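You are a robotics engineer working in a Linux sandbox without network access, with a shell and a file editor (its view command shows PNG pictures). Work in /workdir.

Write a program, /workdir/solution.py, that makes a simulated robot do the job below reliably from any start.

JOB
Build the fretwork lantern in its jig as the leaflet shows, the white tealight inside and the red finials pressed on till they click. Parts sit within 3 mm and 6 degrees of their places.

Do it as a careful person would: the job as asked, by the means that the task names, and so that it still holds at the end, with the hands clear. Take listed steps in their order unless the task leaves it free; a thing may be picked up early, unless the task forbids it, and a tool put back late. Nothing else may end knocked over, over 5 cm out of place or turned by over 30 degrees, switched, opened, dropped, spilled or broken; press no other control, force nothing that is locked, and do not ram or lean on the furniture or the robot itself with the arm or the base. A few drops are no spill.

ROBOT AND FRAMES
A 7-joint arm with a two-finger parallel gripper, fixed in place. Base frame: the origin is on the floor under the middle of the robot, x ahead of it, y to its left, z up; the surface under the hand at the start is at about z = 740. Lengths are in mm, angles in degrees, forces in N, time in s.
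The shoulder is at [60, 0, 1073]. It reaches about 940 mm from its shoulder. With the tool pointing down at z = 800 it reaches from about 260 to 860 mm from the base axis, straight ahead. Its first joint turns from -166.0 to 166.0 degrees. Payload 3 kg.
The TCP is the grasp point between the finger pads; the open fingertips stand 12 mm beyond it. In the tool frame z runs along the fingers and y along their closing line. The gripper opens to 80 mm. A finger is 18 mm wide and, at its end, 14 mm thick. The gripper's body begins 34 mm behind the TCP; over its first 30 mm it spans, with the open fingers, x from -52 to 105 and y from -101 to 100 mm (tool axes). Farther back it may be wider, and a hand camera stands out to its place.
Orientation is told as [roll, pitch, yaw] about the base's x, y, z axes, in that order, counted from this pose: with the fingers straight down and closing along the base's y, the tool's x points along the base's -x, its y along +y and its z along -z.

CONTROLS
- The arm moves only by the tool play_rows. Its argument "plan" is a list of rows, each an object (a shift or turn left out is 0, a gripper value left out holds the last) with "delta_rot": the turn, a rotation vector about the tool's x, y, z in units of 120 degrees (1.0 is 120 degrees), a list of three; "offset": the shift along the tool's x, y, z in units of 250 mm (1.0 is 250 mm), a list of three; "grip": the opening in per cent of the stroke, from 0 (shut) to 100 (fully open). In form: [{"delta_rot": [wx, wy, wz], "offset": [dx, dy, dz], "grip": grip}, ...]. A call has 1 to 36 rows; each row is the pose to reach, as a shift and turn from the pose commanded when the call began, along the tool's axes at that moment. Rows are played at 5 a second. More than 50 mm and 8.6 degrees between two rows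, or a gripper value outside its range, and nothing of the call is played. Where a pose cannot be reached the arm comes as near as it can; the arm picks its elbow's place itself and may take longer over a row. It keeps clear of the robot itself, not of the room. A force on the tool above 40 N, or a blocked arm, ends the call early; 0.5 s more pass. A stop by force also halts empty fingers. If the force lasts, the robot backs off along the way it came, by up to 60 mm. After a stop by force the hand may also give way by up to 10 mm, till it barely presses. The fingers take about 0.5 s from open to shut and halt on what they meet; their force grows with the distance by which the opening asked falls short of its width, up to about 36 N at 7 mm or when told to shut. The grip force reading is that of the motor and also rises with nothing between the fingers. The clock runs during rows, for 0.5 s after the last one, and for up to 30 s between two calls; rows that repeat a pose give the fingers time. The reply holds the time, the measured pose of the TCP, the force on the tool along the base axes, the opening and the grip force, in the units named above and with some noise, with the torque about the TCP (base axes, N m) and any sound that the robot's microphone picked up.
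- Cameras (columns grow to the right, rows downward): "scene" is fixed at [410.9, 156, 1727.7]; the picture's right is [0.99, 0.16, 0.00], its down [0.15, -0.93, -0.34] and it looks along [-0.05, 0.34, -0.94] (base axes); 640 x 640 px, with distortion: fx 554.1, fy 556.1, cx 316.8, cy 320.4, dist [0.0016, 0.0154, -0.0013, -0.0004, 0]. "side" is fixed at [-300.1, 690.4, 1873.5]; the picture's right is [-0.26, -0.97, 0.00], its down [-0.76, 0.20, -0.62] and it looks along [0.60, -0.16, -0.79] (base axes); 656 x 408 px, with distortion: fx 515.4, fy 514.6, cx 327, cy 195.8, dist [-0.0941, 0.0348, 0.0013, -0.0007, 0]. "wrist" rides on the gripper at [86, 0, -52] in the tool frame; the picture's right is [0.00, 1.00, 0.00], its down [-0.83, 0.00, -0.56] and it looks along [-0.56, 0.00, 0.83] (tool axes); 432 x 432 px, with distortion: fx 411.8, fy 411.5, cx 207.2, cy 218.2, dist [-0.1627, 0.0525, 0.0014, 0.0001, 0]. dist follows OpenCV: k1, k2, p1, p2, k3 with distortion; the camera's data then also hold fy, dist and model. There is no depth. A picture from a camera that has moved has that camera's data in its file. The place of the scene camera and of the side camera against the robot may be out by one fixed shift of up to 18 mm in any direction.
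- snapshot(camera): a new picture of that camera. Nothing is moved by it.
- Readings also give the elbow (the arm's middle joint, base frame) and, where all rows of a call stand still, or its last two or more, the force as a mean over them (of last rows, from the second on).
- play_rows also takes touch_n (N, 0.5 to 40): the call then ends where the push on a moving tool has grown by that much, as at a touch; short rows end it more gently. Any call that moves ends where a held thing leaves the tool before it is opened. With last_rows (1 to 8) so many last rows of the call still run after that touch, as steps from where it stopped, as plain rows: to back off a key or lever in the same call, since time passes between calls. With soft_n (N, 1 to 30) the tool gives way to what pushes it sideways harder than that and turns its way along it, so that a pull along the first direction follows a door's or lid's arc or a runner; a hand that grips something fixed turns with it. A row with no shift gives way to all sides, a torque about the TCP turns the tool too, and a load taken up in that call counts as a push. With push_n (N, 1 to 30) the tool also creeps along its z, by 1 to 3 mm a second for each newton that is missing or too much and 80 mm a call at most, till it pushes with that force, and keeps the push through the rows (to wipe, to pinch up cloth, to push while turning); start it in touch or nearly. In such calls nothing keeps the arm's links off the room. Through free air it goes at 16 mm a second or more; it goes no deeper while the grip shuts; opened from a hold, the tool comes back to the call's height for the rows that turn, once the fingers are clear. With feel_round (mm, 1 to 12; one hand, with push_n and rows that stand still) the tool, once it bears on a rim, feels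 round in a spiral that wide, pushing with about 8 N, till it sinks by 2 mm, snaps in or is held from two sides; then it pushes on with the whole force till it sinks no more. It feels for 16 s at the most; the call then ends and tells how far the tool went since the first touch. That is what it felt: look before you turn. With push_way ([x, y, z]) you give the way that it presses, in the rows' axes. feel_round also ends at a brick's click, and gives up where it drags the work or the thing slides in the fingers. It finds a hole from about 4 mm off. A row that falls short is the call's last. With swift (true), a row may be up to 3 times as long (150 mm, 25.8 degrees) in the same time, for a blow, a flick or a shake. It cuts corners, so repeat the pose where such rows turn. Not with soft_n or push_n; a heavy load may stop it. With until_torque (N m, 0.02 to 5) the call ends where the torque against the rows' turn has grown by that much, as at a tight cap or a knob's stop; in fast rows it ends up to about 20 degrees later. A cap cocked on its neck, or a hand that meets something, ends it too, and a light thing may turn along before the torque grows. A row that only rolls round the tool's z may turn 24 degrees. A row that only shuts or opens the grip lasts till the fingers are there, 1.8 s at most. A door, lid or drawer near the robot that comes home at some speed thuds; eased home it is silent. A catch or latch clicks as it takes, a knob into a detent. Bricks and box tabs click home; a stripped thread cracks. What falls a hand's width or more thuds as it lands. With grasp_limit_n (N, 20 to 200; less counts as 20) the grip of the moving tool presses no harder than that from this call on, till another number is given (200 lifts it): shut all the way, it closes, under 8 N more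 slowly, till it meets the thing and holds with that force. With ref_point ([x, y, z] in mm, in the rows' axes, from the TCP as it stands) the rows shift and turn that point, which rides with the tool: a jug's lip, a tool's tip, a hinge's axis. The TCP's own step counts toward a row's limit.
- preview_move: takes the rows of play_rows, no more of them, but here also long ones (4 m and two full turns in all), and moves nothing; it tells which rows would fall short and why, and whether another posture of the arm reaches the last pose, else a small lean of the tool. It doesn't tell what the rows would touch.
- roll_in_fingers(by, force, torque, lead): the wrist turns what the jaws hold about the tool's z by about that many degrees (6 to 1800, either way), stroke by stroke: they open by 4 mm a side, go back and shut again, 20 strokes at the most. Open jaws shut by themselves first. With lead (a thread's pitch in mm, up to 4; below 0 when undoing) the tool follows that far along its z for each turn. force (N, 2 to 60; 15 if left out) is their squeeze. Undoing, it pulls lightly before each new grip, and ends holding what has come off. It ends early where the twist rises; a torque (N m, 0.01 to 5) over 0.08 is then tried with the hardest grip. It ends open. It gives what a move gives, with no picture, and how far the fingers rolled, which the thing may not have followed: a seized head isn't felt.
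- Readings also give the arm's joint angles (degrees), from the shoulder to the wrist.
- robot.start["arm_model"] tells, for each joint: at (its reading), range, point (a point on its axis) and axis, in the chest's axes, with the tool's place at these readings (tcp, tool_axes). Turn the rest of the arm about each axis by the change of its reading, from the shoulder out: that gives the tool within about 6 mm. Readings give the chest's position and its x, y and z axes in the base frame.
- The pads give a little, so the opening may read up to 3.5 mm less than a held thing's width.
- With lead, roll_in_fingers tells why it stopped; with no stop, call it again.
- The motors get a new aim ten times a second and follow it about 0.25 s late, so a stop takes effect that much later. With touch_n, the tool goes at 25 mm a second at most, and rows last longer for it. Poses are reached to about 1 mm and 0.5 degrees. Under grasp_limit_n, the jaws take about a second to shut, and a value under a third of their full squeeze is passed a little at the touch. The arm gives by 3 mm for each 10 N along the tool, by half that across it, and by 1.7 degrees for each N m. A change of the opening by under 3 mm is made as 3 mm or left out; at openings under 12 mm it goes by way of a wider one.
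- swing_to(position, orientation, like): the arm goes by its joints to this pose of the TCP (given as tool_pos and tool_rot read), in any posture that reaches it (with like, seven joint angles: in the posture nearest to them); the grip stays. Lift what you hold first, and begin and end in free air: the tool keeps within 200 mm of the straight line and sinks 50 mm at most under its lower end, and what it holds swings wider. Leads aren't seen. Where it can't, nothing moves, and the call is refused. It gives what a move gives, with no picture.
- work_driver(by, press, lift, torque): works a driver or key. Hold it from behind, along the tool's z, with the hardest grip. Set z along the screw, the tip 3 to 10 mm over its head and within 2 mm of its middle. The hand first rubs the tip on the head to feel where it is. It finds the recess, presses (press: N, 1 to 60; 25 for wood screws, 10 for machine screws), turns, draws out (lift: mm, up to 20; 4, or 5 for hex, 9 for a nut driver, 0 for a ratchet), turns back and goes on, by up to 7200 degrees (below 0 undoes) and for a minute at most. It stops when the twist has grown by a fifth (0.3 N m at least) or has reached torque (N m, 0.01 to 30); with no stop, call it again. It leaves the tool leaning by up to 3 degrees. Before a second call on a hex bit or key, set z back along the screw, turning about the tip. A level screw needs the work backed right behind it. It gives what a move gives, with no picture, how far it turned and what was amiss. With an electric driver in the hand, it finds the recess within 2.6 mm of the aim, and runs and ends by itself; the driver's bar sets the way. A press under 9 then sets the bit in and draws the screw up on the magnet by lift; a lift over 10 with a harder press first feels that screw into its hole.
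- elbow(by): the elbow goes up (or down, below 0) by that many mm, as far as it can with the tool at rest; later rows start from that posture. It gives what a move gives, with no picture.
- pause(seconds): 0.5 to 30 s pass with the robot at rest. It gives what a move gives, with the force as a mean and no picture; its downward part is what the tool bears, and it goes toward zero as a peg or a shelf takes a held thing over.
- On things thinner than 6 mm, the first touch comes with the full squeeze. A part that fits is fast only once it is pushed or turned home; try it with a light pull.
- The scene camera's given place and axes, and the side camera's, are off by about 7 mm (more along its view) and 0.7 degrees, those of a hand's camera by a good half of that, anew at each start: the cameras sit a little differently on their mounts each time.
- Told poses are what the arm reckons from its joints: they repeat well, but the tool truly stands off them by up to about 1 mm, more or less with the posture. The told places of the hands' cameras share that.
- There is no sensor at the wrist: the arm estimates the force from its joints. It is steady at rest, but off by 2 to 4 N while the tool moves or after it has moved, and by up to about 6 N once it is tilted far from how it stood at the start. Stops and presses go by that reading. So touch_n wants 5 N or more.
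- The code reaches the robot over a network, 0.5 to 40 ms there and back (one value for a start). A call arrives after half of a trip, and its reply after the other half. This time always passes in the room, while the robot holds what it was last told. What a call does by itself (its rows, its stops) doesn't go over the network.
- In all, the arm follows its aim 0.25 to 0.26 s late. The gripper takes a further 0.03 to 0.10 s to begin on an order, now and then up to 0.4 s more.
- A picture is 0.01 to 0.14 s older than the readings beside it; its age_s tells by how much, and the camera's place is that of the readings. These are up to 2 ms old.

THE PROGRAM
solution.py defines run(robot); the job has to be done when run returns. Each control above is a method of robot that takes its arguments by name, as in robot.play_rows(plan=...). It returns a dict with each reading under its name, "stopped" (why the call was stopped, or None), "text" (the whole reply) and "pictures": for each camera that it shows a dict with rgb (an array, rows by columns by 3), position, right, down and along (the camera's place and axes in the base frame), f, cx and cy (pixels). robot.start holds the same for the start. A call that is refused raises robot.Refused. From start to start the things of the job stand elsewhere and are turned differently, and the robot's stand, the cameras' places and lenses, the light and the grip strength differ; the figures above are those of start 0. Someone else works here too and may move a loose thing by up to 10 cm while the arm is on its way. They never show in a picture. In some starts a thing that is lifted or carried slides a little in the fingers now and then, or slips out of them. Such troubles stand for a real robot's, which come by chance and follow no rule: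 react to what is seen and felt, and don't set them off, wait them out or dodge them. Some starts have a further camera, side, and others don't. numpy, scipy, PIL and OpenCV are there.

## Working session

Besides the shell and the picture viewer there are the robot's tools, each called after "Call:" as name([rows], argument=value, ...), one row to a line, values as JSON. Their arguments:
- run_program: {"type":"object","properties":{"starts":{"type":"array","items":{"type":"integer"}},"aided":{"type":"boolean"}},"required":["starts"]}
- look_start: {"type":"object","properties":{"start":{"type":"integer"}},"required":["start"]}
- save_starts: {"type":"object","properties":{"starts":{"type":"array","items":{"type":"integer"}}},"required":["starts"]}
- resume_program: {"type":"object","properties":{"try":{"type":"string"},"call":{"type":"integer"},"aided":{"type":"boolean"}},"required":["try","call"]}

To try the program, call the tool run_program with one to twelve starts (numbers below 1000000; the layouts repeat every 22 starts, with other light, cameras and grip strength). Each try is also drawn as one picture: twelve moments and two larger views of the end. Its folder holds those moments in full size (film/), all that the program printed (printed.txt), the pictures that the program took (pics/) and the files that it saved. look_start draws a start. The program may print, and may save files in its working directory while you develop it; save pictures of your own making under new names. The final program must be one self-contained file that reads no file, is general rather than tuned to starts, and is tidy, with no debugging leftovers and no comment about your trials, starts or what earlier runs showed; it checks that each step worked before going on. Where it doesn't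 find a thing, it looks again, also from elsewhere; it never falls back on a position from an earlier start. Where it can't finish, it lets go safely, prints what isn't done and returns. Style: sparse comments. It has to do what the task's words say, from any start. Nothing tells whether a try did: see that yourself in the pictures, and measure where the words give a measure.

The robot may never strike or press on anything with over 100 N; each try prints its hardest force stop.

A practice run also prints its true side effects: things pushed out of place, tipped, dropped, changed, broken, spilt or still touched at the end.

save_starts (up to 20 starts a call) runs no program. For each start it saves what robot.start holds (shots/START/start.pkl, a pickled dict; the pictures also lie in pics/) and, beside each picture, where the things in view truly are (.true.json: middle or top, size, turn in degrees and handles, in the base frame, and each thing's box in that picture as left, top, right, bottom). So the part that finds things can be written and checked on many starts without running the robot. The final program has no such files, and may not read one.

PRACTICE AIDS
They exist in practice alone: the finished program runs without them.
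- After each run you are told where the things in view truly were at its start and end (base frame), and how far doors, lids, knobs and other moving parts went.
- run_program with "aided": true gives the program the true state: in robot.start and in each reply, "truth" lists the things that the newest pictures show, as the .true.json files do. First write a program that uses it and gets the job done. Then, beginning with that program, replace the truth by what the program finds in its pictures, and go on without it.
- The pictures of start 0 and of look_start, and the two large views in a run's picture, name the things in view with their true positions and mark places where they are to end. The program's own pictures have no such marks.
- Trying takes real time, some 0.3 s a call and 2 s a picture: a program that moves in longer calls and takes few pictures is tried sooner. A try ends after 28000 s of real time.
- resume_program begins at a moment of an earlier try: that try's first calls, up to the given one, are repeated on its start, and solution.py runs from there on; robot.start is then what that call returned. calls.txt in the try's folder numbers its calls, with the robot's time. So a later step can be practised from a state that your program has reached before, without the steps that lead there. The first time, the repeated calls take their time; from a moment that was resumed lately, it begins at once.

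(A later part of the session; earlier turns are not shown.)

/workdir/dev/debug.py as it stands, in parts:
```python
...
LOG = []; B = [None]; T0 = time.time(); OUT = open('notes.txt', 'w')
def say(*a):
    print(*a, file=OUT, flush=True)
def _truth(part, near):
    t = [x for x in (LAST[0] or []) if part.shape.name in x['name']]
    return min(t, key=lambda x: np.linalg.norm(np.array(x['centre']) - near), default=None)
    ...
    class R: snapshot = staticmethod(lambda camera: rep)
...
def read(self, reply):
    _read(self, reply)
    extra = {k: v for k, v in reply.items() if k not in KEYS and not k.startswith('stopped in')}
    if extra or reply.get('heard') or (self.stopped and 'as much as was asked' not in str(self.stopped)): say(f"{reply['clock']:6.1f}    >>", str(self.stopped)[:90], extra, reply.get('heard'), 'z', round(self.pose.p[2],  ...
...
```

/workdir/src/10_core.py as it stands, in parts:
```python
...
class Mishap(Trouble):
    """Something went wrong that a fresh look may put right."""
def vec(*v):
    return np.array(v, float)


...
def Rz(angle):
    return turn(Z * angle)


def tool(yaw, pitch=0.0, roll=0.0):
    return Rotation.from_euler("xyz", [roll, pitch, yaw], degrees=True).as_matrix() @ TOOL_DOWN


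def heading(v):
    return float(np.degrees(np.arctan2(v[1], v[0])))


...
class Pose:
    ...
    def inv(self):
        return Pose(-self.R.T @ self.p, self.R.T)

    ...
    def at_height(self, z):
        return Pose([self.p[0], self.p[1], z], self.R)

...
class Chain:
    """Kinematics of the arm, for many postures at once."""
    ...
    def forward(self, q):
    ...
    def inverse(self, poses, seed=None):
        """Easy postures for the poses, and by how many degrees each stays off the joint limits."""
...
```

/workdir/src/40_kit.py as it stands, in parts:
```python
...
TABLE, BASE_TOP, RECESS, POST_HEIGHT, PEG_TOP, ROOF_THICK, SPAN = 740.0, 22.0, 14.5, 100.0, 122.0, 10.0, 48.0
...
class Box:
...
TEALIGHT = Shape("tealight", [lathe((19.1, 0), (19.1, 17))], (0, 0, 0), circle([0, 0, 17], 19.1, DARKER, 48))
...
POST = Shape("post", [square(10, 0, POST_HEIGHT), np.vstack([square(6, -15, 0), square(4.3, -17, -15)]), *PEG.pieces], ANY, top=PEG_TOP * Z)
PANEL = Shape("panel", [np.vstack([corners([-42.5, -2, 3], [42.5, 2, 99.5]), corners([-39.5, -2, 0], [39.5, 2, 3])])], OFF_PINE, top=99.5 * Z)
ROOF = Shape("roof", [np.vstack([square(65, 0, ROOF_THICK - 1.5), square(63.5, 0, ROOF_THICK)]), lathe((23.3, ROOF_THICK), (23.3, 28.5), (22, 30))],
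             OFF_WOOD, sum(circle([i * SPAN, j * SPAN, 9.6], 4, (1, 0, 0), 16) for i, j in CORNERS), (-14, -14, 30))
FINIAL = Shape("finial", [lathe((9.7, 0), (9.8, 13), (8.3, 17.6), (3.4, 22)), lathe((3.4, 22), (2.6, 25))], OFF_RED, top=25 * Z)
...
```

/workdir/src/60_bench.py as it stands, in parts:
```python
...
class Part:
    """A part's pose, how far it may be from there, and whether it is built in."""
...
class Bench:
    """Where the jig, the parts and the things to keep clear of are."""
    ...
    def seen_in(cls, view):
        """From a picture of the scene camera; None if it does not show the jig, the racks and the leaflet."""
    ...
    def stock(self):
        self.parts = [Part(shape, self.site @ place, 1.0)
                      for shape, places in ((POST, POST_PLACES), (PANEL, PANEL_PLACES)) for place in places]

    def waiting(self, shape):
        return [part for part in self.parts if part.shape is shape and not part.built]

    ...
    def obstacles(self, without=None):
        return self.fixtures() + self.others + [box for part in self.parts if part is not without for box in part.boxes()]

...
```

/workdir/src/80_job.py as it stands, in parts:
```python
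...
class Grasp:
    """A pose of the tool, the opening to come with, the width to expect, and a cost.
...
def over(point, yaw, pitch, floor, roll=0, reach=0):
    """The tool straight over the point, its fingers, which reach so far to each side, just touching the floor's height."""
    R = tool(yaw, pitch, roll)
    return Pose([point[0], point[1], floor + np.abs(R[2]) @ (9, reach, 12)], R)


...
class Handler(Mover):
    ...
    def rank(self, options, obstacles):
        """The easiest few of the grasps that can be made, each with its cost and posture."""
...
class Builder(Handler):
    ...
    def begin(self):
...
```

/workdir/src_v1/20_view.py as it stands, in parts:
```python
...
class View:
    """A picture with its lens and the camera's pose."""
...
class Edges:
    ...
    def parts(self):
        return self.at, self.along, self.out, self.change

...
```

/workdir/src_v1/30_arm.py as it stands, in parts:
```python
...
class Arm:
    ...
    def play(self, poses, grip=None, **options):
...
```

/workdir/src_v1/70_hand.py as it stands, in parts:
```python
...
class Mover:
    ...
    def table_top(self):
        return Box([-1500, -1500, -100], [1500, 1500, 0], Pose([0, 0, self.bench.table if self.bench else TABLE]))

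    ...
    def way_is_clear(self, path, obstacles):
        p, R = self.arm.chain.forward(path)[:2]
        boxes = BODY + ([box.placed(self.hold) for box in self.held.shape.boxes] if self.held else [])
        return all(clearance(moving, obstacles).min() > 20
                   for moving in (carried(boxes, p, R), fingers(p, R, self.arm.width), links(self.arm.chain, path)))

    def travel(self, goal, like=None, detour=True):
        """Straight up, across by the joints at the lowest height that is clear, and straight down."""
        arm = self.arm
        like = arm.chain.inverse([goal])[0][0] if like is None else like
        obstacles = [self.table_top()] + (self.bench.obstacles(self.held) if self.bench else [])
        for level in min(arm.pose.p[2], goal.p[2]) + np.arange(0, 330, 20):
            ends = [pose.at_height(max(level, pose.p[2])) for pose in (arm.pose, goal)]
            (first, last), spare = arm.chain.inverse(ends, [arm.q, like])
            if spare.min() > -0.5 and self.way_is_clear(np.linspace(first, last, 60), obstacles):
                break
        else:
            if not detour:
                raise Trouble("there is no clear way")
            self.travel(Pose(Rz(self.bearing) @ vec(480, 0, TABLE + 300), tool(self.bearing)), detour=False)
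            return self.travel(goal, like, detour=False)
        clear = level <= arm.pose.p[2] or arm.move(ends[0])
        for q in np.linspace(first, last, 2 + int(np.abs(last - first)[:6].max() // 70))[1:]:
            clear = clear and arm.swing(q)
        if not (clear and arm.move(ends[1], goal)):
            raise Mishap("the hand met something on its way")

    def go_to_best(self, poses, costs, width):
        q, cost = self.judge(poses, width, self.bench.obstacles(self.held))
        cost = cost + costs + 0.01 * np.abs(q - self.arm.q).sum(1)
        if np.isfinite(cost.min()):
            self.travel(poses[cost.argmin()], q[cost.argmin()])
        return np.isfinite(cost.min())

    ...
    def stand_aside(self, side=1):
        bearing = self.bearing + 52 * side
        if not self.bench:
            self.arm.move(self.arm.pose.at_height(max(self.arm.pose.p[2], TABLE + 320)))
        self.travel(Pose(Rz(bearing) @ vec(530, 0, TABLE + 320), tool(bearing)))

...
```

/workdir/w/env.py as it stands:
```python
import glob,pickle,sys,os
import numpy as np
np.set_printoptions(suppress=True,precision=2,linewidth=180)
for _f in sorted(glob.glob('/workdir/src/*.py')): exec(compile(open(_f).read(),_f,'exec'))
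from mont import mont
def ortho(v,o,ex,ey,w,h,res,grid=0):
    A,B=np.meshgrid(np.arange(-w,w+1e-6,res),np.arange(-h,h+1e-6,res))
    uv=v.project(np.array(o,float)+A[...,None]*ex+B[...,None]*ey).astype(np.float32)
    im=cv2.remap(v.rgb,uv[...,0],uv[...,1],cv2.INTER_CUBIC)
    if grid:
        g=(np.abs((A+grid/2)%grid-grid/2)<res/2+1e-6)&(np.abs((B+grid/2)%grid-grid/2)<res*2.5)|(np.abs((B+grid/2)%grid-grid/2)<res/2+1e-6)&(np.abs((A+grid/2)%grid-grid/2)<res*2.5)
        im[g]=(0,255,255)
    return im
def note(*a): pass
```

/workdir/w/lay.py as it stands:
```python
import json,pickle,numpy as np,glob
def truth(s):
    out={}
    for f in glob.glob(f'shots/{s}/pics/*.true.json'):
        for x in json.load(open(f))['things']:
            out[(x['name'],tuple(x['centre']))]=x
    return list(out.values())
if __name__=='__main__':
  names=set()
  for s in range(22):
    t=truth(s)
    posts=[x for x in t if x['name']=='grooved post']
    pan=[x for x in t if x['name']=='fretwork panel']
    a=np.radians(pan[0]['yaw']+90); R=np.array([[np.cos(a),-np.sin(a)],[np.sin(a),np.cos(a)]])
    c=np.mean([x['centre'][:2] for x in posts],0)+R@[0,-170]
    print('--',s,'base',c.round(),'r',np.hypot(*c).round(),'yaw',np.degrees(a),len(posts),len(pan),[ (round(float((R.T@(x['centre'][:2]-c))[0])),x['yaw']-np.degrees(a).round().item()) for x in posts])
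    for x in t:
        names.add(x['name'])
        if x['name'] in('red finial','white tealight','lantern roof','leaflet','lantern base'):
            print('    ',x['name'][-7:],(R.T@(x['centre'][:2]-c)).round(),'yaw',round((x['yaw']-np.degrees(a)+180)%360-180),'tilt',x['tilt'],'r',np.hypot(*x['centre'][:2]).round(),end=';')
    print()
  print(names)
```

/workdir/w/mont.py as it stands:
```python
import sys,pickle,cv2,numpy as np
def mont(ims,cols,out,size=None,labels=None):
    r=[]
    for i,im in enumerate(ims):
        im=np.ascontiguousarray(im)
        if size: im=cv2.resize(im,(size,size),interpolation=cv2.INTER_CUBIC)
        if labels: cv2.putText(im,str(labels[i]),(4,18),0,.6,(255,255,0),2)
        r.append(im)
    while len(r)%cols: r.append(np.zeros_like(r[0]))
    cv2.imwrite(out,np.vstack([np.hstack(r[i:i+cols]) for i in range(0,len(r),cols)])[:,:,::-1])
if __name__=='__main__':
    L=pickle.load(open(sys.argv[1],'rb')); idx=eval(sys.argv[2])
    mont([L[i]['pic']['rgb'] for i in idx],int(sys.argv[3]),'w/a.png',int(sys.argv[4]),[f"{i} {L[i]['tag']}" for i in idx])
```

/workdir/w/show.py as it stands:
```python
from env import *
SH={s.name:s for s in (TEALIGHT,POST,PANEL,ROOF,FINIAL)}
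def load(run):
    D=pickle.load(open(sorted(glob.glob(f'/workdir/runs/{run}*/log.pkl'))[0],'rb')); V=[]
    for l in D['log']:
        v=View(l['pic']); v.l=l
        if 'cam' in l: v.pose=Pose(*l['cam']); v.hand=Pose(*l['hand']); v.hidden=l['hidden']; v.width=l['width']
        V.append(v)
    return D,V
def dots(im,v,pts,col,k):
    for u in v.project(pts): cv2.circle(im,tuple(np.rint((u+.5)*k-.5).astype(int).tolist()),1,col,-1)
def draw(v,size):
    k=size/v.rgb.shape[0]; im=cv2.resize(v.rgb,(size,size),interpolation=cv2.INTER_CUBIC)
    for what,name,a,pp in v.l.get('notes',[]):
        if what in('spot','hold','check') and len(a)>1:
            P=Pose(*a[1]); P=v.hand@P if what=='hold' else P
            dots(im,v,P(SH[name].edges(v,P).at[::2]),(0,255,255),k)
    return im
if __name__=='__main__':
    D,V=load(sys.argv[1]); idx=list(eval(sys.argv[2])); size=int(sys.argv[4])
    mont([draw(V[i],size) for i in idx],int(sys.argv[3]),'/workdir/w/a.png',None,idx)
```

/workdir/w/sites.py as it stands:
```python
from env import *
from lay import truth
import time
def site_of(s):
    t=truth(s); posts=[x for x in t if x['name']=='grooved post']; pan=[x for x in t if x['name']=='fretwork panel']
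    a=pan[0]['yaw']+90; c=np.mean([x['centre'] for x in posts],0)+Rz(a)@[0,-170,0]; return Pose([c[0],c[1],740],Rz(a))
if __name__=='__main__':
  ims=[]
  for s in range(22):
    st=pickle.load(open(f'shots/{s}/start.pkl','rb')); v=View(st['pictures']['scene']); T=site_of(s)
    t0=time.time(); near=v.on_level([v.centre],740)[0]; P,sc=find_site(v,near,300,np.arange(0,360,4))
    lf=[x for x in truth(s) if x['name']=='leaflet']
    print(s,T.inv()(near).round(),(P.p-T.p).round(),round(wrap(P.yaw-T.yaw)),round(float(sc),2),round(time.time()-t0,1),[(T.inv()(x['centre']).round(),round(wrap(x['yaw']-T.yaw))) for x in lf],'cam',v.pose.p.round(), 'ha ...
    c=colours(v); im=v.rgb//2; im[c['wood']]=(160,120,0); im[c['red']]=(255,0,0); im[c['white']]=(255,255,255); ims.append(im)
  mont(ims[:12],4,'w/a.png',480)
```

```bash
cd /workdir && cat > w/dry.py <<'EOF'
from env import *
from sites import site_of
from lay import truth
import time
EV=[]
class Rb:
    class Refused(Exception): pass
class FakeArm(Arm):
    def __init__(s,st):
        s.chain=Chain(st); s.q=np.array(st['joint angles']); p,R=s.chain.forward(s.q)[:2]; s.pose=s.aim=Pose(p[0],R[0]); s.width=80; s.stopped=None; s.reply={'heard':'snap'}; s.expect=None
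    def move(s,*path,grip=None,**o):
        for g in path:
            q,sp=s.chain.inverse([g],s.q)
            if np.linalg.norm(s.chain.forward(q)[0][0]-g.p)>1.5: EV.append('UNREACH')
            s.q=q[0]; s.pose=s.aim=g
        if grip is not None: s.width=grip
        return True
    def settle(s,*a): pass
    def swing(s,like): s.q=like; p,R=s.chain.forward(like)[:2]; s.pose=s.aim=Pose(p[0],R[0]); return True
    def grip(s,o,limit=0): s.width=max(o,s.expect) if o==0 and s.expect else o; return s.width
    def look(s): return None
class Dry(Builder):
    def survey(s,side=1): s.stand_aside(side)
    def spot(s,part,view): part.slack=0.5
    def check_hold(s): pass
    def in_place(s,part): return True
    def read_grooves(s,p): p.pose=p.pose@Pose(R=Rz(90*np.random.randint(4)))
    def choose(s,part,*a):
        r=Builder.choose(s,part,*a)
        if r: s.arm.expect=r[0].width; s.last=r[0]
        return r
    def lower(s,goal,depth,tip): s.arm.move(goal); return 0
    def lay_aside(s,part):
        xy=s.bench.site.inv()(part.middle); r=Builder.lay_aside(s,part)
        n=sum(p.built for p in s.bench.parts)
        EV.append(f"[{n}:({xy[0]:.0f},{xy[1]:.0f})"+(f" c{s.last.cost:.0f}]" if r else " NO]")); return r
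    def press(s,part,f): s.arm.expect=None; Builder.press(s,part,f); return 0
    def build_in(s,part,*a):
        r=Builder.build_in(s,part,*a)
        if not r and part.shape is not FINIAL: EV.append('NOWAY '+part.shape.name)
        return r
_C={}
def layout(s):
    f=f'/workdir/w/cache/lay{s}.pkl'
    if os.path.exists(f): return pickle.load(open(f,'rb'))
    st=pickle.load(open(f'/workdir/shots/{s}/start.pkl','rb')); T=site_of(s)
    run=sorted(glob.glob(f'/workdir/runs/*_start{s}/log.pkl')); b=None
    for r in run[::-1]:
        D=pickle.load(open(r,'rb'))
        sc=[l for l in D['log'] if l.get('scene')]
        if sc and sc[0]['clock']<30:
            v=View(sc[0]['pic']); b=Bench.seen_in(v); break
    if b is None: v=View(st['pictures']['scene']); b=Bench.seen_in(v)
    b.site=b.base=T; b.stock(); b.survey(v)
    out=dict(leaflet=(b.leaflet.p,b.leaflet.R),parts=[(p.shape.name,p.pose.p,p.pose.R) for p in b.parts[8:]],others=[(o.pose.p,o.pose.R,o.half) for o in b.others])
    os.makedirs('/workdir/w/cache',exist_ok=True); pickle.dump(out,open(f,'wb')); return out
SH={s.name:s for s in (TEALIGHT,POST,PANEL,ROOF,FINIAL)}
def make(s,cls=Dry):
    st=pickle.load(open(f'/workdir/shots/{s}/start.pkl','rb')); L=layout(s); T=site_of(s)
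    b=Bench(T,Pose(),Pose(*L['leaflet'])); b.stock()
    b.parts+=[Part(SH[n],Pose(p,R),3.0) for n,p,R in L['parts']]
    b.others=[Box(-h,h,Pose(p,R)) for p,R,h in L['others']]
    r=Rb(); r.start=st; m=cls(r); m.arm=FakeArm(st); m.bench=b; return m
def go(m):
    EV.clear()
    try:
        for f in (m.set_tealight,m.set_posts,m.set_panels,m.set_roof,m.set_finials): f()
    except Trouble as e: EV.append('TROUBLE '+str(e))
if __name__=='__main__':
  for s in eval(sys.argv[1]):
    m=make(s); t0=time.time(); n=len(m.bench.parts); go(m)
    print(s,n,len(m.bench.others),sum(p.built for p in m.bench.parts),' '.join(EV),round(time.time()-t0),flush=True)
EOF
cd /workdir && (python3 w/dry.py "range(0,11)" > /tmp/d1.txt 2>&1 & python3 w/dry.py "range(11,22)" > /tmp/d2.txt 2>&1; wait); cat /tmp/d1.txt /tmp/d2.txt | cut -c1-220
```

```text
0 14 3 5 [1:(112,71) c5] TROUBLE there is no clear way 9
1 14 3 14 [12:(-142,98) c4] [13:(-141,-202) c0] 14
2 14 2 14 [1:(-107,76) c2] [12:(93,-260) c2] [13:(79,-322) c2] 14
3 14 1 14 [1:(-19,-100) c20] [12:(-145,-78) c5] [13:(174,-348) c2] 14
4 14 1 14 [1:(104,119) NO] [2:(104,119) c7] [12:(98,-138) c17] [13:(82,-340) c12] 16
5 14 2 14 [1:(-26,-102) c13] [1:(108,112) NO] [1:(173,-270) c18] [2:(108,112) c7] 16
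6 14 2 14 [12:(-60,-117) c2] [13:(-6,-135) c11] 13
7 14 4 14 [1:(108,-82) c0] [1:(125,112) c10] [13:(-10,-166) c2] 15
8 14 1 14 [11:(-141,-66) c8] [12:(-166,9) c8] [13:(86,-223) c2] 12
9 14 3 14 [1:(124,46) c0] [11:(82,-138) c10] [12:(130,-263) c10] [13:(19,-339) c0] 17
10 14 1 14 [11:(-63,-117) c4] [12:(100,104) c2] [13:(-115,-154) c5] 14
11 14 2 14 [12:(30,-274) c0] [13:(173,-381) c12] 13
12 14 6 14 [1:(234,-265) c34] [11:(-122,41) c9] [12:(88,-115) c4] [13:(97,-232) c0] 18
13 14 1 14 [1:(222,-215) c27] [13:(-102,-93) c10] 13
Traceback (most recent call last):
  File "/workdir/w/dry.py", line 71, in <module>
    m=make(s); t0=time.time(); n=len(m.bench.parts); go(m)
  File "/workdir/w/dry.py", line 59, in make
    st=pickle.load(open(f'/workdir/shots/{s}/start.pkl','rb')); L=layout(s); T=site_of(s)
                                                                  ~~~~~~^^^
  File "/workdir/w/dry.py", line 49, in layout
    D=pickle.load(open(r,'rb'))
EOFError: Ran out of input
```

```bash
cd /workdir && python3 - <<'EOF'
import re
s=open('w/dry.py').read()
s=s.replace("        D=pickle.load(open(r,'rb'))\n","        try: D=pickle.load(open(r,'rb'))\n        except Exception: continue\n")
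open('w/dry.py','w').write(s)
EOF
cat > w/t1.py <<'EOF'
from dry import *
class D2(Dry):
    def travel(s,goal,like=None,detour=True):
        try: Dry.travel(s,goal,like,detour)
        except Trouble:
            if not detour:
                arm=s.arm; like=arm.chain.inverse([goal])[0][0] if like is None else like
                ob=[s.table_top()]+s.bench.obstacles(s.held); print('held',s.held and s.held.shape.name,arm.q,arm.pose.p,goal.p,like)
                for level in min(arm.pose.p[2], goal.p[2]) + np.arange(0, 330, 40):
                    ends = [pose.at_height(max(level, pose.p[2])) for pose in (arm.pose, goal)]
                    (first, last), spare = arm.chain.inverse(ends, [arm.q, like])
                    print(level,spare,first,np.linalg.norm(arm.chain.forward(first)[0][0]-ends[0].p),s.way_is_clear(np.linspace(first,last,60),ob))
            raise
for k in (0,19):
    m=make(k,D2); go(m); print(EV); print(m.arm.chain.low,m.arm.chain.high)
EOF
python3 w/t1.py 2>&1 | cut -c1-200; du -sh runs; df -h . | tail -1
```

```text
held panel [ 61.58 -14.87   0.   139.87  -0.    55.     6.32] [ 273.48  394.47 1040.  ] [528.12 516.82 989.62] [47.45 59.87  0.15 52.71  0.9  91.4   2.38]
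989.6231752793934 [34.13  9.32] [ 61.58 -14.87   0.   139.87  -0.    55.     6.32] 2.7847474288855413e-13 False
1029.6231752793933 [34.13 -1.  ] [ 61.58 -14.87   0.   139.87  -0.    55.     6.32] 2.7847474288855413e-13 True
1069.6231752793933 [36.82 -1.  ] [ 61.58 -16.84   0.   137.18  -0.    59.66   6.32] 1.1368683772161603e-13 True
1109.6231752793933 [41.03 -1.  ] [ 61.58 -18.77   0.   132.97  -0.    65.8    6.32] 1.2710574864626038e-13 True
1149.6231752793933 [45.88 -1.  ] [ 61.58 -19.91   0.   128.12  -0.    71.79   6.32] 1.2710574864626038e-13 True
1189.6231752793933 [51.37 -1.  ] [ 61.58 -20.3    0.   122.63  -0.    77.66   6.31] 2.604892696897332e-13 True
1229.6231752793933 [57.52 -1.  ] [ 61.58 -19.97   0.   116.48  -0.    83.48   6.31] 4.687428401686771e-13 True
1269.6231752793933 [64.39 -1.  ] [ 61.58 -18.93   0.   109.61  -0.    89.31   6.31] 4.889855783314162e-13 True
1309.6231752793933 [71.9 -1. ] [ 61.58 -17.15   0.   101.9   -0.    95.25   6.32] 5.684341886080802e-14 True
['[1:(112,71) c5]', 'TROUBLE there is no clear way']
[-164.  -99. -164.    6. -164.  -33. -209.] [164.  99. 164. 174. 164. 179. 119.]
held panel [ 60.53 -15.03  -0.   140.01   0.    55.01   6.25] [ 280.22  389.71 1040.  ] [528.12 516.82 989.62] [47.45 59.9   0.15 52.64  0.92 91.43  2.38]
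989.6231752793934 [33.99  9.17] [ 60.53 -15.03  -0.   140.01   0.    55.01   6.25] 2.604892696897332e-13 False
1029.6231752793933 [33.99 -1.  ] [ 60.53 -15.03  -0.   140.01   0.    55.01   6.25] 2.604892696897332e-13 True
1069.6231752793933 [36.68 -1.  ] [ 60.53 -16.99  -0.   137.32   0.    59.67   6.25] 2.0495186137532011e-13 True
1109.6231752793933 [40.89 -1.  ] [ 60.53 -18.93  -0.   133.11   0.    65.81   6.25] 2.604892696897332e-13 True
1149.6231752793933 [45.75 -1.  ] [ 60.53 -20.07  -0.   128.25   0.    71.81   6.25] 5.684341886080802e-14 True
1189.6231752793933 [51.24 -1.  ] [ 60.53 -20.45  -0.   122.76   0.01  77.69   6.25] 2.5421149729252077e-13 True
1229.6231752793933 [57.39 -1.  ] [ 60.53 -20.12  -0.   116.61   0.01  83.5    6.25] 2.2737367544323206e-13 True
1269.6231752793933 [64.26 -1.  ] [ 60.53 -19.08  -0.   109.74   0.01  89.33   6.25] 4.687428401686771e-13 True
1309.6231752793933 [71.97 -1.  ] [ 60.53 -17.3   -0.   102.03   0.01  95.26   6.25] 2.4116620165382783e-13 True
['[1:(108,-49) c8]', '[1:(124,108) NO]', '[2:(124,108) c29]', 'TROUBLE there is no clear way']
[-164.  -99. -164.    6. -164.  -33. -209.] [164.  99. 164. 174. 164. 179. 119.]
2.6G	runs
/dev/vda        252G  4.2G   78G   6% /
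```

```bash
cd /workdir && python3 - <<'EOF'
s=open('src/70_hand.py').read()
a=s.index("    def travel(self"); b=s.index("    def go_to_best")
s=s[:a]+'''    def route(self, goal, like):
        """The lowest clear way by the joints: the poses over both ends, and the postures from one to the other."""
        arm = self.arm
        obstacles = [self.table_top()] + (self.bench.obstacles(self.held) if self.bench else [])
        ends, postures = [arm.pose, goal], np.array([arm.q, like])
        for level in min(arm.pose.p[2], goal.p[2]) + np.arange(0, 330, 20):
            raised = [pose.at_height(max(level, pose.p[2])) for pose in ends]
            q, spare = arm.chain.inverse(raised, postures)
            for i in np.flatnonzero(spare > -0.5):
                ends[i], postures[i] = raised[i], q[i]
            # Where the hand can rise no further, the shoulder lifts the whole arm.
            tops = postures.copy()
            tops[:, 1] -= [np.degrees(max(level - end.p[2], 0) / np.hypot(*end.p[:2])) for end in ends]
            if self.way_is_clear(np.linspace(*tops, 60), obstacles):
                return ends, [postures[0], *np.linspace(*tops, 2 + int(np.abs(tops[1] - tops[0])[:6].max() // 70)), postures[1]]

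    def travel(self, goal, like=None, detour=True):
        """Straight up, across and straight down."""
        arm = self.arm
        like = arm.chain.inverse([goal])[0][0] if like is None else like
        route = self.route(goal, like)
        if not route:
            if not detour:
                raise Mishap("there is no clear way")
            self.travel(Pose(Rz(self.bearing) @ vec(480, 0, TABLE + 300), tool(self.bearing)), detour=False)
            return self.travel(goal, like, detour=False)
        (first, last), postures = route
        clear = first.p[2] <= arm.pose.p[2] or arm.move(first)
        for before, q in zip(postures, postures[1:]):
            clear = clear and (np.allclose(q, before) or arm.swing(q))
        if not (clear and arm.move(last, goal)):
            raise Mishap(arm.stopped)

'''+s[b:]
open('src/70_hand.py','w').write(s)
EOF
(python3 w/dry.py "[0,19,14,15,16]" > /tmp/d1.txt 2>&1 & python3 w/dry.py "[17,18,20,21]" > /tmp/d2.txt 2>&1; wait); cat /tmp/d1.txt /tmp/d2.txt | cut -c1-220
cat > w/t2.py <<'EOF'
from show import *
ims=[]
for s in (9,13,2):
    st=pickle.load(open(f'shots/{s}/start.pkl','rb'))
    ims.append(st['pictures']['scene']['rgb'])
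D,V=load('015_start19')
ims.append(cv2.resize(V[52].rgb,(640,640)))
mont(ims,2,'w/a.png',None)
EOF
python3 w/t2.py; cat w/mont.py
```

```text
0 14 3 14 [1:(112,71) c5] [11:(124,-189) c17] [12:(95,-261) c10] [13:(136,-252) c10] 17
19 14 2 14 [1:(108,-49) c8] [1:(124,108) NO] [2:(124,108) c29] [12:(55,-128) c4] [13:(-113,-266) c0] 19
14 14 1 14 [1:(227,-124) c30] [1:(147,-406) c18] [13:(-131,74) c2] 15
15 14 2 14 [12:(139,-181) c17] [13:(145,231) c10] 16
16 14 2 14 [1:(139,-10) c0] [12:(29,-130) c7] [13:(76,-129) c2] 11
17 14 4 14 [1:(129,-53) c2] [1:(212,-320) c25] [12:(-13,-164) c10] [13:(125,-206) c4] 16
Traceback (most recent call last):
  File "/workdir/w/dry.py", line 72, in <module>
    m=make(s); t0=time.time(); n=len(m.bench.parts); go(m)
  File "/workdir/w/dry.py", line 60, in make
    st=pickle.load(open(f'/workdir/shots/{s}/start.pkl','rb')); L=layout(s); T=site_of(s)
                                                                  ~~~~~~^^^
  File "/workdir/w/dry.py", line 51, in layout
    sc=[l for l in D['log'] if l.get('scene')]
                   ~^^^^^^^
TypeError: list indices must be integers or slices, not str
import sys,pickle,cv2,numpy as np
def mont(ims,cols,out,size=None,labels=None):
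    r=[]
    for i,im in enumerate(ims):
        im=np.ascontiguousarray(im)
        if size: im=cv2.resize(im,(size,size),interpolation=cv2.INTER_CUBIC)
        if labels: cv2.putText(im,str(labels[i]),(4,18),0,.6,(255,255,0),2)
        r.append(im)
    while len(r)%cols: r.append(np.zeros_like(r[0]))
    cv2.imwrite(out,np.vstack([np.hstack(r[i:i+cols]) for i in range(0,len(r),cols)])[:,:,::-1])
if __name__=='__main__':
    L=pickle.load(open(sys.argv[1],'rb')); idx=eval(sys.argv[2])
    mont([L[i]['pic']['rgb'] for i in idx],int(sys.argv[3]),'w/a.png',int(sys.argv[4]),[f"{i} {L[i]['tag']}" for i in idx])
```

View /workdir/w/a.png

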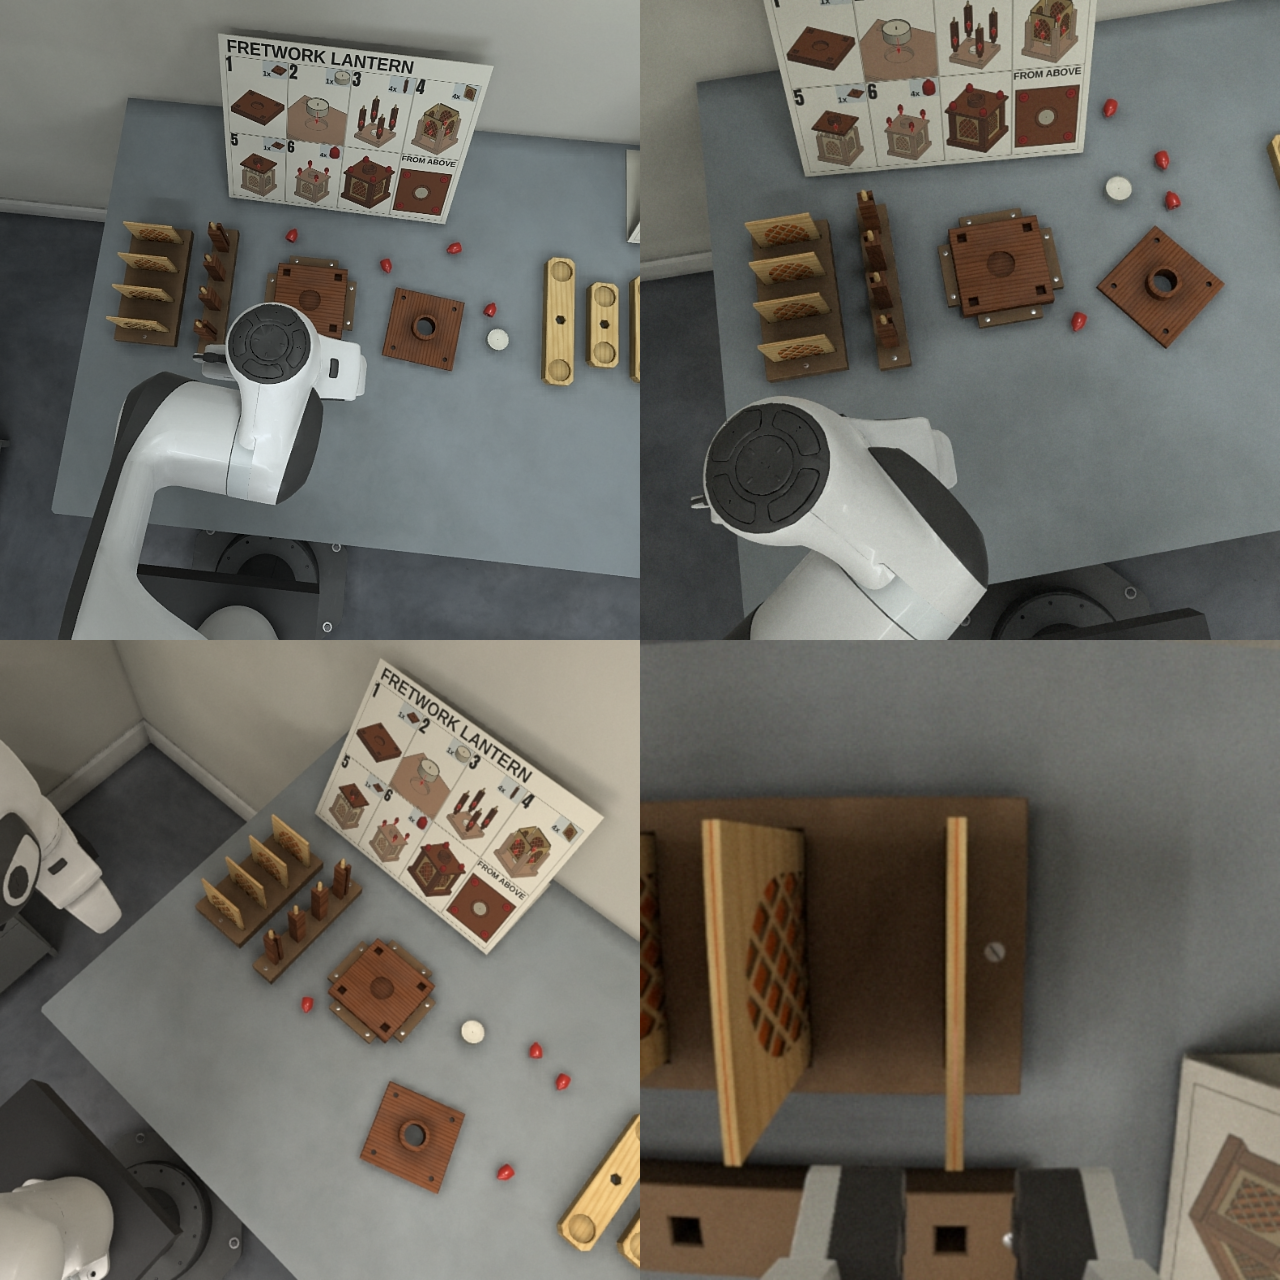

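```bash
cd /workdir && sed -i "s/        except Exception: continue/        except Exception: continue\n        if not isinstance(D,dict): continue/" w/dry.py && cat > dev/e7.py <<'EOF'
def _run(robot):
    b = Builder(robot); b.begin(); arm = b.arm; rng = np.random.default_rng(int(abs(robot.start['tool_pos'][0] * 10)))
    def tilt(part):
        arm.look(); t = _truth(part, part.middle); LOG.pop(); return t
    n = 0
    for rnd in range(3):
      for part in b.bench.waiting(FINIAL):
        for k in range(4):
            if n >= 26: return
            zc, pitch, mode, off, low = rng.choice([11, 11, 9, 7]), rng.choice([40, 45, 32]), rng.choice(['fast', 'fast', 'steps', 'limit']), rng.choice([0, 0.7, -0.7, 1.5, -1.5]), rng.choice([8.5, 8.5, 9.3])
            def way():
                g = Grasp(over(part.pose([0, 0, zc]), heading(part.pose.R[:, 2]), pitch, part.pose.p[2] - low), 19.5, 5, 0); return g
            r = b.rank([way()], b.bench.obstacles(part))
            if not r: break
            try:
                b.travel(r[0][1].pose + 65 * Z, r[0][2]); arm.grip(44); b.spot(part, arm.look()); t0 = _truth(part, part.middle); LOG.pop()
                g = way()
                if not b.rank([g], b.bench.obstacles(part)): break
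                pose = g.pose + off * g.pose.R[:, 1]
                arm.move(pose + 65 * Z, grip=g.opening, rest=1)
                if not arm.move(pose, step=5, touch_n=7): arm.move(pose + 65 * Z); continue
                arm.settle(pose)
                if mode == 'steps':
                    for w in (26, 23, 20, 17): arm.play([arm.aim], w)
                w = arm.grip(0, 20 if mode == 'limit' else 200)
                t1 = tilt(part); c = arm.pose.inv()(t0['centre'])
                arm.grip(30); arm.move(pose + 65 * Z, step=20); t2 = tilt(part); n += 1
                say('TRIAL', zc, pitch, mode, off, low, 'y', round(c[1], 1), 'w', w, 'tilts', t0['tilt'], t1['tilt'], t2['tilt'], 'z', t0['centre'][2], t1['centre'][2], t2['centre'][2], 'ax', round(heading(part.pose.R[:, 2])))
            except Mishap as e:
                say('MISHAP', e); b.survey(); break
EOF
./mk dev/e7.py
```

```text
1369 solution.py
```

Call:
run_program(starts=[13,2,1,3,5,16,17,20], aided=true)

```text
start 13: the program ran to its end; ended at 109 s after 85 calls; force stops 0; side effects: none; picture: runs/016_start13/film.png
truly, at the start (base frame, mm): white tealight middle [752.0, -154.0, 748.0], turned 0.0 degrees; lantern roof middle [598.0, -181.0, 755.0], turned 126.0 degrees; grooved post middle [581.0, 210.0, 815.0], turned -90.0 degrees; fretwork panel middle [581.0, 330.0, 794.0], turned -90.0 degrees; grooved post middle [637.0, 210.0, 815.0], turned 0.0 degrees; fretwork panel middle [637.0, 330.0, 794.0], turned -90.0 degrees; grooved post middle [693.0, 210.0, 815.0], turned 0.0 degrees; fretwork panel middle [693.0, 330.0, 794.0], turned -90.0 degrees; grooved post middle [749.0, 210.0, 815.0], turned -90.0 degrees; fretwork panel middle [749.0, 330.0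, 794.0], turned -90.0 degrees; red finial middle [564.0, -52.0, 750.0], turned 136.0 degrees; red finial middle [724.0, -229.0, 750.0], turned 15.0 degrees; red finial middle [885.0, -172.0, 750.0], turned 146.0 degrees; red finial middle [786.0, -231.0, 750.0], turned -173.0 degrees
truly, at the end (base frame, mm): white tealight middle [752.0, -154.0, 748.0], turned 0.0 degrees; lantern roof middle [598.0, -181.0, 755.0], turned 126.0 degrees; grooved post middle [581.0, 210.0, 815.0], turned -90.0 degrees; fretwork panel middle [581.0, 330.0, 794.0], turned -90.0 degrees; grooved post middle [637.0, 210.0, 815.0], turned 0.0 degrees; fretwork panel middle [637.0, 330.0, 794.0], turned -90.0 degrees; grooved post middle [693.0, 210.0, 815.0], turned 0.0 degrees; fretwork panel middle [693.0, 330.0, 794.0], turned -90.0 degrees; grooved post middle [749.0, 210.0, 815.0], turned -90.0 degrees; fretwork panel middle [749.0, 330.0, 794.0], turned -90.0 degrees; red finial middle [563.0, -52.0, 750.0], turned 59.0 degrees; red finial middle [724.0, -229.0, 750.0], turned 15.0 degrees; red finial middle [885.0, -172.0, 750.0], turned 146.0 degrees; red finial middle [786.0, -231.0, 750.0], turned -173.0 degrees; lantern base middle [665.0, 40.0, 751.0], turned -90.0 degrees; leaflet middle [936.0, 84.0, 873.0], turned -94.0 degrees
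clock 109.0 real 73

start 2: the program ran to its end; ended at 353 s after 306 calls; force stops 0; side effects: none; picture: runs/016_start2/film.png
truly, at the start (base frame, mm): white tealight middle [711.0, -270.0, 748.0], turned 115.0 degrees; lantern roof middle [517.0, -303.0, 755.0], turned 109.0 degrees; grooved post middle [581.0, 60.0, 815.0], turned -90.0 degrees; fretwork panel middle [581.0, 180.0, 794.0], turned -90.0 degrees; grooved post middle [637.0, 60.0, 815.0], turned 0.0 degrees; fretwork panel middle [637.0, 180.0, 794.0], turned -90.0 degrees; grooved post middle [693.0, 60.0, 815.0], turned 0.0 degrees; fretwork panel middle [693.0, 180.0, 794.0], turned -90.0 degrees; grooved post middle [749.0, 60.0, 815.0], turned -90.0 degrees; fretwork panel middle [749.0, 180.0, 794.0], turned -90.0 degrees; red finial middle [558.0, -35.0, 750.0], turned -146.0 degrees; red finial middle [760.0, -366.0, 750.0], turned 37.0 degrees; red finial middle [569.0, -442.0, 750.0], turned 141.0 degrees; red finial middle [744.0, -429.0, 750.0], turned -165.0 degrees
truly, at the end (base frame, mm): white tealight middle [711.0, -270.0, 748.0], turned 115.0 degrees; lantern roof middle [517.0, -303.0, 755.0], turned 109.0 degrees; grooved post middle [581.0, 60.0, 815.0], turned -90.0 degrees; fretwork panel middle [581.0, 180.0, 794.0], turned -90.0 degrees; grooved post middle [637.0, 60.0, 815.0], turned 0.0 degrees; fretwork panel middle [637.0, 180.0, 794.0], turned -90.0 degrees; grooved post middle [693.0, 60.0, 815.0], turned 0.0 degrees; fretwork panel middle [693.0, 180.0, 794.0], turned -90.0 degrees; grooved post middle [749.0, 60.0, 815.0], turned -90.0 degrees; fretwork panel middle [749.0, 180.0, 794.0], turned -90.0 degrees; red finial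 middle [561.0, -34.0, 750.0], turned -59.0 degrees; red finial middle [760.0, -366.0, 750.0], turned 37.0 degrees; red finial middle [529.0, -407.0, 750.0], turned -138.0 degrees; red finial middle [744.0, -429.0, 750.0], turned -165.0 degrees
clock 353.0 real 182

start 1: the program ran to its end; ended at 304 s after 288 calls; force stops 0; side effects: none; picture: runs/016_start1/film.png
truly, at the start (base frame, mm): white tealight middle [808.0, -306.0, 748.0], turned 159.0 degrees; lantern roof middle [690.0, -169.0, 755.0], turned -110.0 degrees; grooved post middle [581.0, 210.0, 815.0], turned -90.0 degrees; fretwork panel middle [581.0, 330.0, 794.0], turned -90.0 degrees; grooved post middle [637.0, 210.0, 815.0], turned 0.0 degrees; fretwork panel middle [637.0, 330.0, 794.0], turned -90.0 degrees; grooved post middle [693.0, 210.0, 815.0], turned 0.0 degrees; fretwork panel middle [693.0, 330.0, 794.0], turned -90.0 degrees; grooved post middle [749.0, 210.0, 815.0], turned -90.0 degrees; fretwork panel middle [749.0, 330.0, 794.0], turned -90.0 degrees; red finial middle [524.0, 137.0, 750.0], turned -105.0 degrees; red finial middle [475.0, 81.0, 750.0], turned 159.0 degrees; red finial middle [442.0, -27.0, 750.0], turned 1.0 degrees; red finial middle [527.0, -159.0, 750.0], turned 42.0 degrees; lantern base middle [665.0, 40.0, 751.0], turned -90.0 degrees
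truly, at the end (base frame, mm): white tealight middle [808.0, -306.0, 748.0], turned 159.0 degrees; lantern roof middle [690.0, -169.0, 755.0], turned -110.0 degrees; grooved post middle [581.0, 210.0, 815.0], turned -90.0 degrees; fretwork panel middle [581.0, 330.0, 794.0], turned -90.0 degrees; grooved post middle [637.0, 210.0, 815.0], turned 0.0 degrees; fretwork panel middle [637.0, 330.0, 794.0], turned -90.0 degrees; grooved post middle [693.0, 210.0, 815.0], turned 0.0 degrees; fretwork panel middle [693.0, 330.0, 794.0], turned -90.0 degrees; grooved post middle [749.0, 210.0, 815.0], turned -90.0 degrees; fretwork panel middle [749.0, 330.0, 794.0], turned -90.0 degrees; red finial middle [524.0, 137.0, 750.0], turned -105.0 degrees; red finial middle [475.0, 81.0, 750.0], turned 159.0 degrees; red finial middle [441.0, -29.0, 750.0], turned -91.0 degrees; red finial middle [526.0, -163.0, 750.0], turned -57.0 degrees; lantern base middle [665.0, 40.0, 751.0], turned -90.0 degrees; long pine arm middle [675.0, -420.0, 751.0], turned 0.0 degrees
clock 303.6 real 154

start 3: the program ran to its end; ended at 113 s after 93 calls; force stops 0; side effects: none; picture: runs/016_start3/film.png
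truly, at the start (base frame, mm): white tealight middle [867.0, -153.0, 748.0], turned -66.0 degrees; lantern roof middle [678.0, -155.0, 755.0], turned -176.0 degrees; grooved post middle [581.0, 260.0, 815.0], turned -90.0 degrees; fretwork panel middle [581.0, 380.0, 794.0], turned -90.0 degrees; grooved post middle [637.0, 260.0, 815.0], turned 0.0 degrees; fretwork panel middle [637.0, 380.0, 794.0], turned -90.0 degrees; grooved post middle [693.0, 260.0, 815.0], turned 0.0 degrees; fretwork panel middle [693.0, 380.0, 794.0], turned -90.0 degrees; grooved post middle [749.0, 260.0, 815.0], turned -90.0 degrees; fretwork panel middle [749.0, 380.0, 794.0], turned -90.0 degrees; red finial middle [787.0, -227.0, 750.0], turned 71.0 degrees; red finial middle [522.0, 11.0, 750.0], turned -43.0 degrees; red finial middle [837.0, -256.0, 750.0], turned -172.0 degrees; red finial middle [645.0, -11.0, 750.0], turned -148.0 degrees; lantern base middle [665.0, 90.0, 751.0], turned -90.0 degrees
truly, at the end (base frame, mm): white tealight middle [867.0, -153.0, 748.0], turned -66.0 degrees; lantern roof middle [678.0, -155.0, 755.0], turned -176.0 degrees; grooved post middle [581.0, 260.0, 815.0], turned -90.0 degrees; fretwork panel middle [581.0, 380.0, 794.0], turned -90.0 degrees; grooved post middle [637.0, 260.0, 815.0], turned 0.0 degrees; fretwork panel middle [637.0, 380.0, 794.0], turned -90.0 degrees; grooved post middle [693.0, 260.0, 815.0], turned 0.0 degrees; fretwork panel middle [693.0, 380.0, 794.0], turned -90.0 degrees; grooved post middle [749.0, 260.0, 815.0], turned -90.0 degrees; fretwork panel middle [749.0, 380.0, 794.0], turned -90.0 degrees; red finial middle [787.0, -227.0, 750.0], turned 71.0 degrees; red finial middle [522.0, 13.0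, 750.0], turned 45.0 degrees; red finial middle [837.0, -256.0, 750.0], turned -172.0 degrees; red finial middle [645.0, -11.0, 750.0], turned -148.0 degrees; lantern base middle [665.0, 90.0, 751.0], turned -90.0 degrees; leaflet middle [927.0, 131.0, 873.0], turned -85.0 degrees
clock 112.8 real 78

start 5: the program ran to its end; ended at 60 s after 46 calls; force stops 0; side effects: none; picture: runs/016_start5/film.png
truly, at the start (base frame, mm): white tealight middle [699.0, -334.0, 748.0], turned -98.0 degrees; lantern roof middle [512.0, 23.0, 755.0], turned 29.0 degrees; grooved post middle [631.0, 160.0, 815.0], turned -90.0 degrees; fretwork panel middle [631.0, 280.0, 794.0], turned -90.0 degrees; grooved post middle [687.0, 160.0, 815.0], turned 0.0 degrees; fretwork panel middle [687.0, 280.0, 794.0], turned -90.0 degrees; grooved post middle [743.0, 160.0, 815.0], turned 0.0 degrees; fretwork panel middle [743.0, 280.0, 794.0], turned -90.0 degrees; grooved post middle [799.0, 160.0, 815.0], turned -90.0 degrees; fretwork panel middle [799.0, 280.0, 794.0], turned -90.0 degrees; red finial middle [804.0, -240.0, 750.0], turned 24.0 degrees; red finial middle [822.0, 102.0, 750.0], turned 177.0 degrees; red finial middle [690.0, -111.0, 750.0], turned -10.0 degrees; red finial middle [889.0, -279.0, 750.0], turned -57.0 degrees
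truly, at the end (base frame, mm): white tealight middle [699.0, -334.0, 748.0], turned -98.0 degrees; lantern roof middle [512.0, 23.0, 755.0], turned 29.0 degrees; grooved post middle [631.0, 160.0, 815.0], turned -90.0 degrees; fretwork panel middle [631.0, 280.0, 794.0], turned -90.0 degrees; grooved post middle [687.0, 160.0, 815.0], turned 0.0 degrees; fretwork panel middle [687.0, 280.0, 794.0], turned -90.0 degrees; grooved post middle [743.0, 160.0, 815.0], turned 0.0 degrees; fretwork panel middle [743.0, 280.0, 794.0], turned -90.0 degrees; grooved post middle [799.0, 160.0, 815.0], turned -90.0 degrees; fretwork panel middle [799.0, 280.0, 794.0], turned -90.0 degrees; red finial middle [804.0, -240.0, 750.0], turned 24.0 degrees; red finial middle [822.0, 102.0, 750.0], turned 177.0 degrees; red finial middle [690.0, -111.0, 750.0], turned -10.0 degrees; red finial middle [889.0, -279.0, 750.0], turned -57.0 degrees
clock 60.3 real 48

start 16: the program ran to its end; ended at 162 s after 136 calls; force stops 0; side effects: none; picture: runs/016_start16/film.png
truly, at the start (base frame, mm): white tealight middle [536.0, 8.0, 748.0], turned 157.0 degrees; lantern roof middle [573.0, -121.0, 755.0], turned 22.0 degrees; grooved post middle [581.0, 260.0, 815.0], turned -90.0 degrees; fretwork panel middle [581.0, 380.0, 794.0], turned -90.0 degrees; grooved post middle [637.0, 260.0, 815.0], turned 0.0 degrees; fretwork panel middle [637.0, 380.0, 794.0], turned -90.0 degrees; grooved post middle [693.0, 260.0, 815.0], turned 0.0 degrees; fretwork panel middle [693.0, 380.0, 794.0], turned -90.0 degrees; grooved post middle [749.0, 260.0, 815.0], turned -90.0 degrees; fretwork panel middle [749.0, 380.0, 794.0], turned -90.0 degrees; red finial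 middle [778.0, -240.0, 750.0], turned 73.0 degrees; red finial middle [802.0, 80.0, 750.0], turned 168.0 degrees; red finial middle [692.0, -38.0, 750.0], turned 135.0 degrees; red finial middle [739.0, -37.0, 750.0], turned 123.0 degrees
truly, at the end (base frame, mm): white tealight middle [536.0, 8.0, 748.0], turned 157.0 degrees; lantern roof middle [573.0, -121.0, 755.0], turned 22.0 degrees; grooved post middle [581.0, 260.0, 815.0], turned -90.0 degrees; fretwork panel middle [581.0, 380.0, 794.0], turned -90.0 degrees; grooved post middle [637.0, 260.0, 815.0], turned 0.0 degrees; fretwork panel middle [637.0, 380.0, 794.0], turned -90.0 degrees; grooved post middle [693.0, 260.0, 815.0], turned 0.0 degrees; fretwork panel middle [693.0, 380.0, 794.0], turned -90.0 degrees; grooved post middle [749.0, 260.0, 815.0], turned -90.0 degrees; fretwork panel middle [749.0, 380.0, 794.0], turned -90.0 degrees; red finial middle [779.0, -241.0, 750.0], turned 165.0 degrees; red finial middle [802.0, 79.0, 750.0], turned -91.0 degrees; red finial middle [692.0, -38.0, 750.0], turned 135.0 degrees; red finial middle [739.0, -37.0, 750.0], turned 123.0 degrees; long pine arm middle [675.0, -370.0, 751.0], turned 0.0 degrees; short pine arm middle [675.0, -450.0, 751.0], turned 0.0 degrees
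clock 161.4 real 92

start 17: the program ran to its end; ended at 87 s after 68 calls; force stops 0; side effects: none; picture: runs/016_start17/film.png
truly, at the start (base frame, mm): white tealight middle [631.0, -303.0, 748.0], turned -126.0 degrees; lantern roof middle [473.0, -32.0, 755.0], turned -163.0 degrees; grooved post middle [581.0, 210.0, 815.0], turned -90.0 degrees; fretwork panel middle [581.0, 330.0, 794.0], turned -90.0 degrees; grooved post middle [637.0, 210.0, 815.0], turned 0.0 degrees; fretwork panel middle [637.0, 330.0, 794.0], turned -90.0 degrees; grooved post middle [693.0, 210.0, 815.0], turned 0.0 degrees; fretwork panel middle [693.0, 330.0, 794.0], turned -90.0 degrees; grooved post middle [749.0, 210.0, 815.0], turned -90.0 degrees; fretwork panel middle [749.0, 330.0, 794.0], turned -90.0 degrees; red finial middle [653.0, -123.0, 750.0], turned 36.0 degrees; red finial middle [794.0, -12.0, 750.0], turned 38.0 degrees; red finial middle [789.0, -163.0, 750.0], turned 76.0 degrees; red finial middle [877.0, -279.0, 750.0], turned -34.0 degrees; lantern base middle [665.0, 40.0, 751.0], turned -90.0 degrees
truly, at the end (base frame, mm): white tealight middle [631.0, -303.0, 748.0], turned -126.0 degrees; lantern roof middle [473.0, -32.0, 755.0], turned -163.0 degrees; grooved post middle [581.0, 210.0, 815.0], turned -90.0 degrees; fretwork panel middle [581.0, 330.0, 794.0], turned -90.0 degrees; grooved post middle [637.0, 210.0, 815.0], turned 0.0 degrees; fretwork panel middle [637.0, 330.0, 794.0], turned -90.0 degrees; grooved post middle [693.0, 210.0, 815.0], turned 0.0 degrees; fretwork panel middle [693.0, 330.0, 794.0], turned -90.0 degrees; grooved post middle [749.0, 210.0, 815.0], turned -90.0 degrees; fretwork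 panel middle [749.0, 330.0, 794.0], turned -90.0 degrees; red finial middle [718.0, -110.0, 750.0], turned -82.0 degrees; red finial middle [794.0, -12.0, 750.0], turned 38.0 degrees; red finial middle [789.0, -163.0, 750.0], turned 76.0 degrees; red finial middle [877.0, -279.0, 750.0], turned -34.0 degrees
clock 86.6 real 63

start 20: the program ran to its end; ended at 211 s after 192 calls; force stops 0; side effects: none; picture: runs/016_start20/film.png
truly, at the start (base frame, mm): white tealight middle [858.0, 358.0, 748.0], turned 159.0 degrees; lantern roof middle [601.0, 216.0, 755.0], turned -148.0 degrees; grooved post middle [368.0, 524.0, 815.0], turned -45.0 degrees; fretwork panel middle [284.0, 609.0, 794.0], turned -45.0 degrees; grooved post middle [408.0, 564.0, 815.0], turned 45.0 degrees; fretwork panel middle [323.0, 648.0, 794.0], turned -45.0 degrees; grooved post middle [448.0, 603.0, 815.0], turned 45.0 degrees; fretwork panel middle [363.0, 688.0, 794.0], turned -45.0 degrees; grooved post middle [487.0, 643.0, 815.0], turned -45.0 degrees; fretwork panel middle [402.0, 728.0, 794.0], turned -45.0 degrees; red finial middle [412.0, 343.0, 750.0], turned 51.0 degrees; red finial middle [688.0, 469.0, 750.0], turned 145.0 degrees; red finial middle [673.0, 367.0, 750.0], turned -58.0 degrees; red finial middle [485.0, 353.0, 750.0], turned 32.0 degrees; lantern base middle [548.0, 463.0, 751.0], turned -45.0 degrees
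truly, at the end (base frame, mm): white tealight middle [858.0, 358.0, 748.0], turned 159.0 degrees; lantern roof middle [601.0, 216.0, 755.0], turned -148.0 degrees; grooved post middle [368.0, 524.0, 815.0], turned -45.0 degrees; fretwork panel middle [284.0, 609.0, 794.0], turned -45.0 degrees; grooved post middle [408.0, 564.0, 815.0], turned 45.0 degrees; fretwork panel middle [323.0, 648.0, 794.0], turned -45.0 degrees; grooved post middle [448.0, 603.0, 815.0], turned 45.0 degrees; fretwork panel middle [363.0, 688.0, 794.0], turned -45.0 degrees; grooved post middle [487.0, 643.0, 815.0], turned -45.0 degrees; fretwork panel middle [402.0, 728.0, 794.0], turned -45.0 degrees; red finial middle [412.0, 343.0, 750.0], turned 51.0 degrees; red finial middle [688.0, 469.0, 750.0], turned 145.0 degrees; red finial middle [677.0, 371.0, 750.0], turned -141.0 degrees; red finial middle [485.0, 353.0, 750.0], turned 32.0 degrees; lantern base middle [548.0, 463.0, 751.0], turned -45.0 degrees; leaflet middle [694.0, 679.0, 873.0], turned -38.0 degrees
clock 211.0 real 121
```

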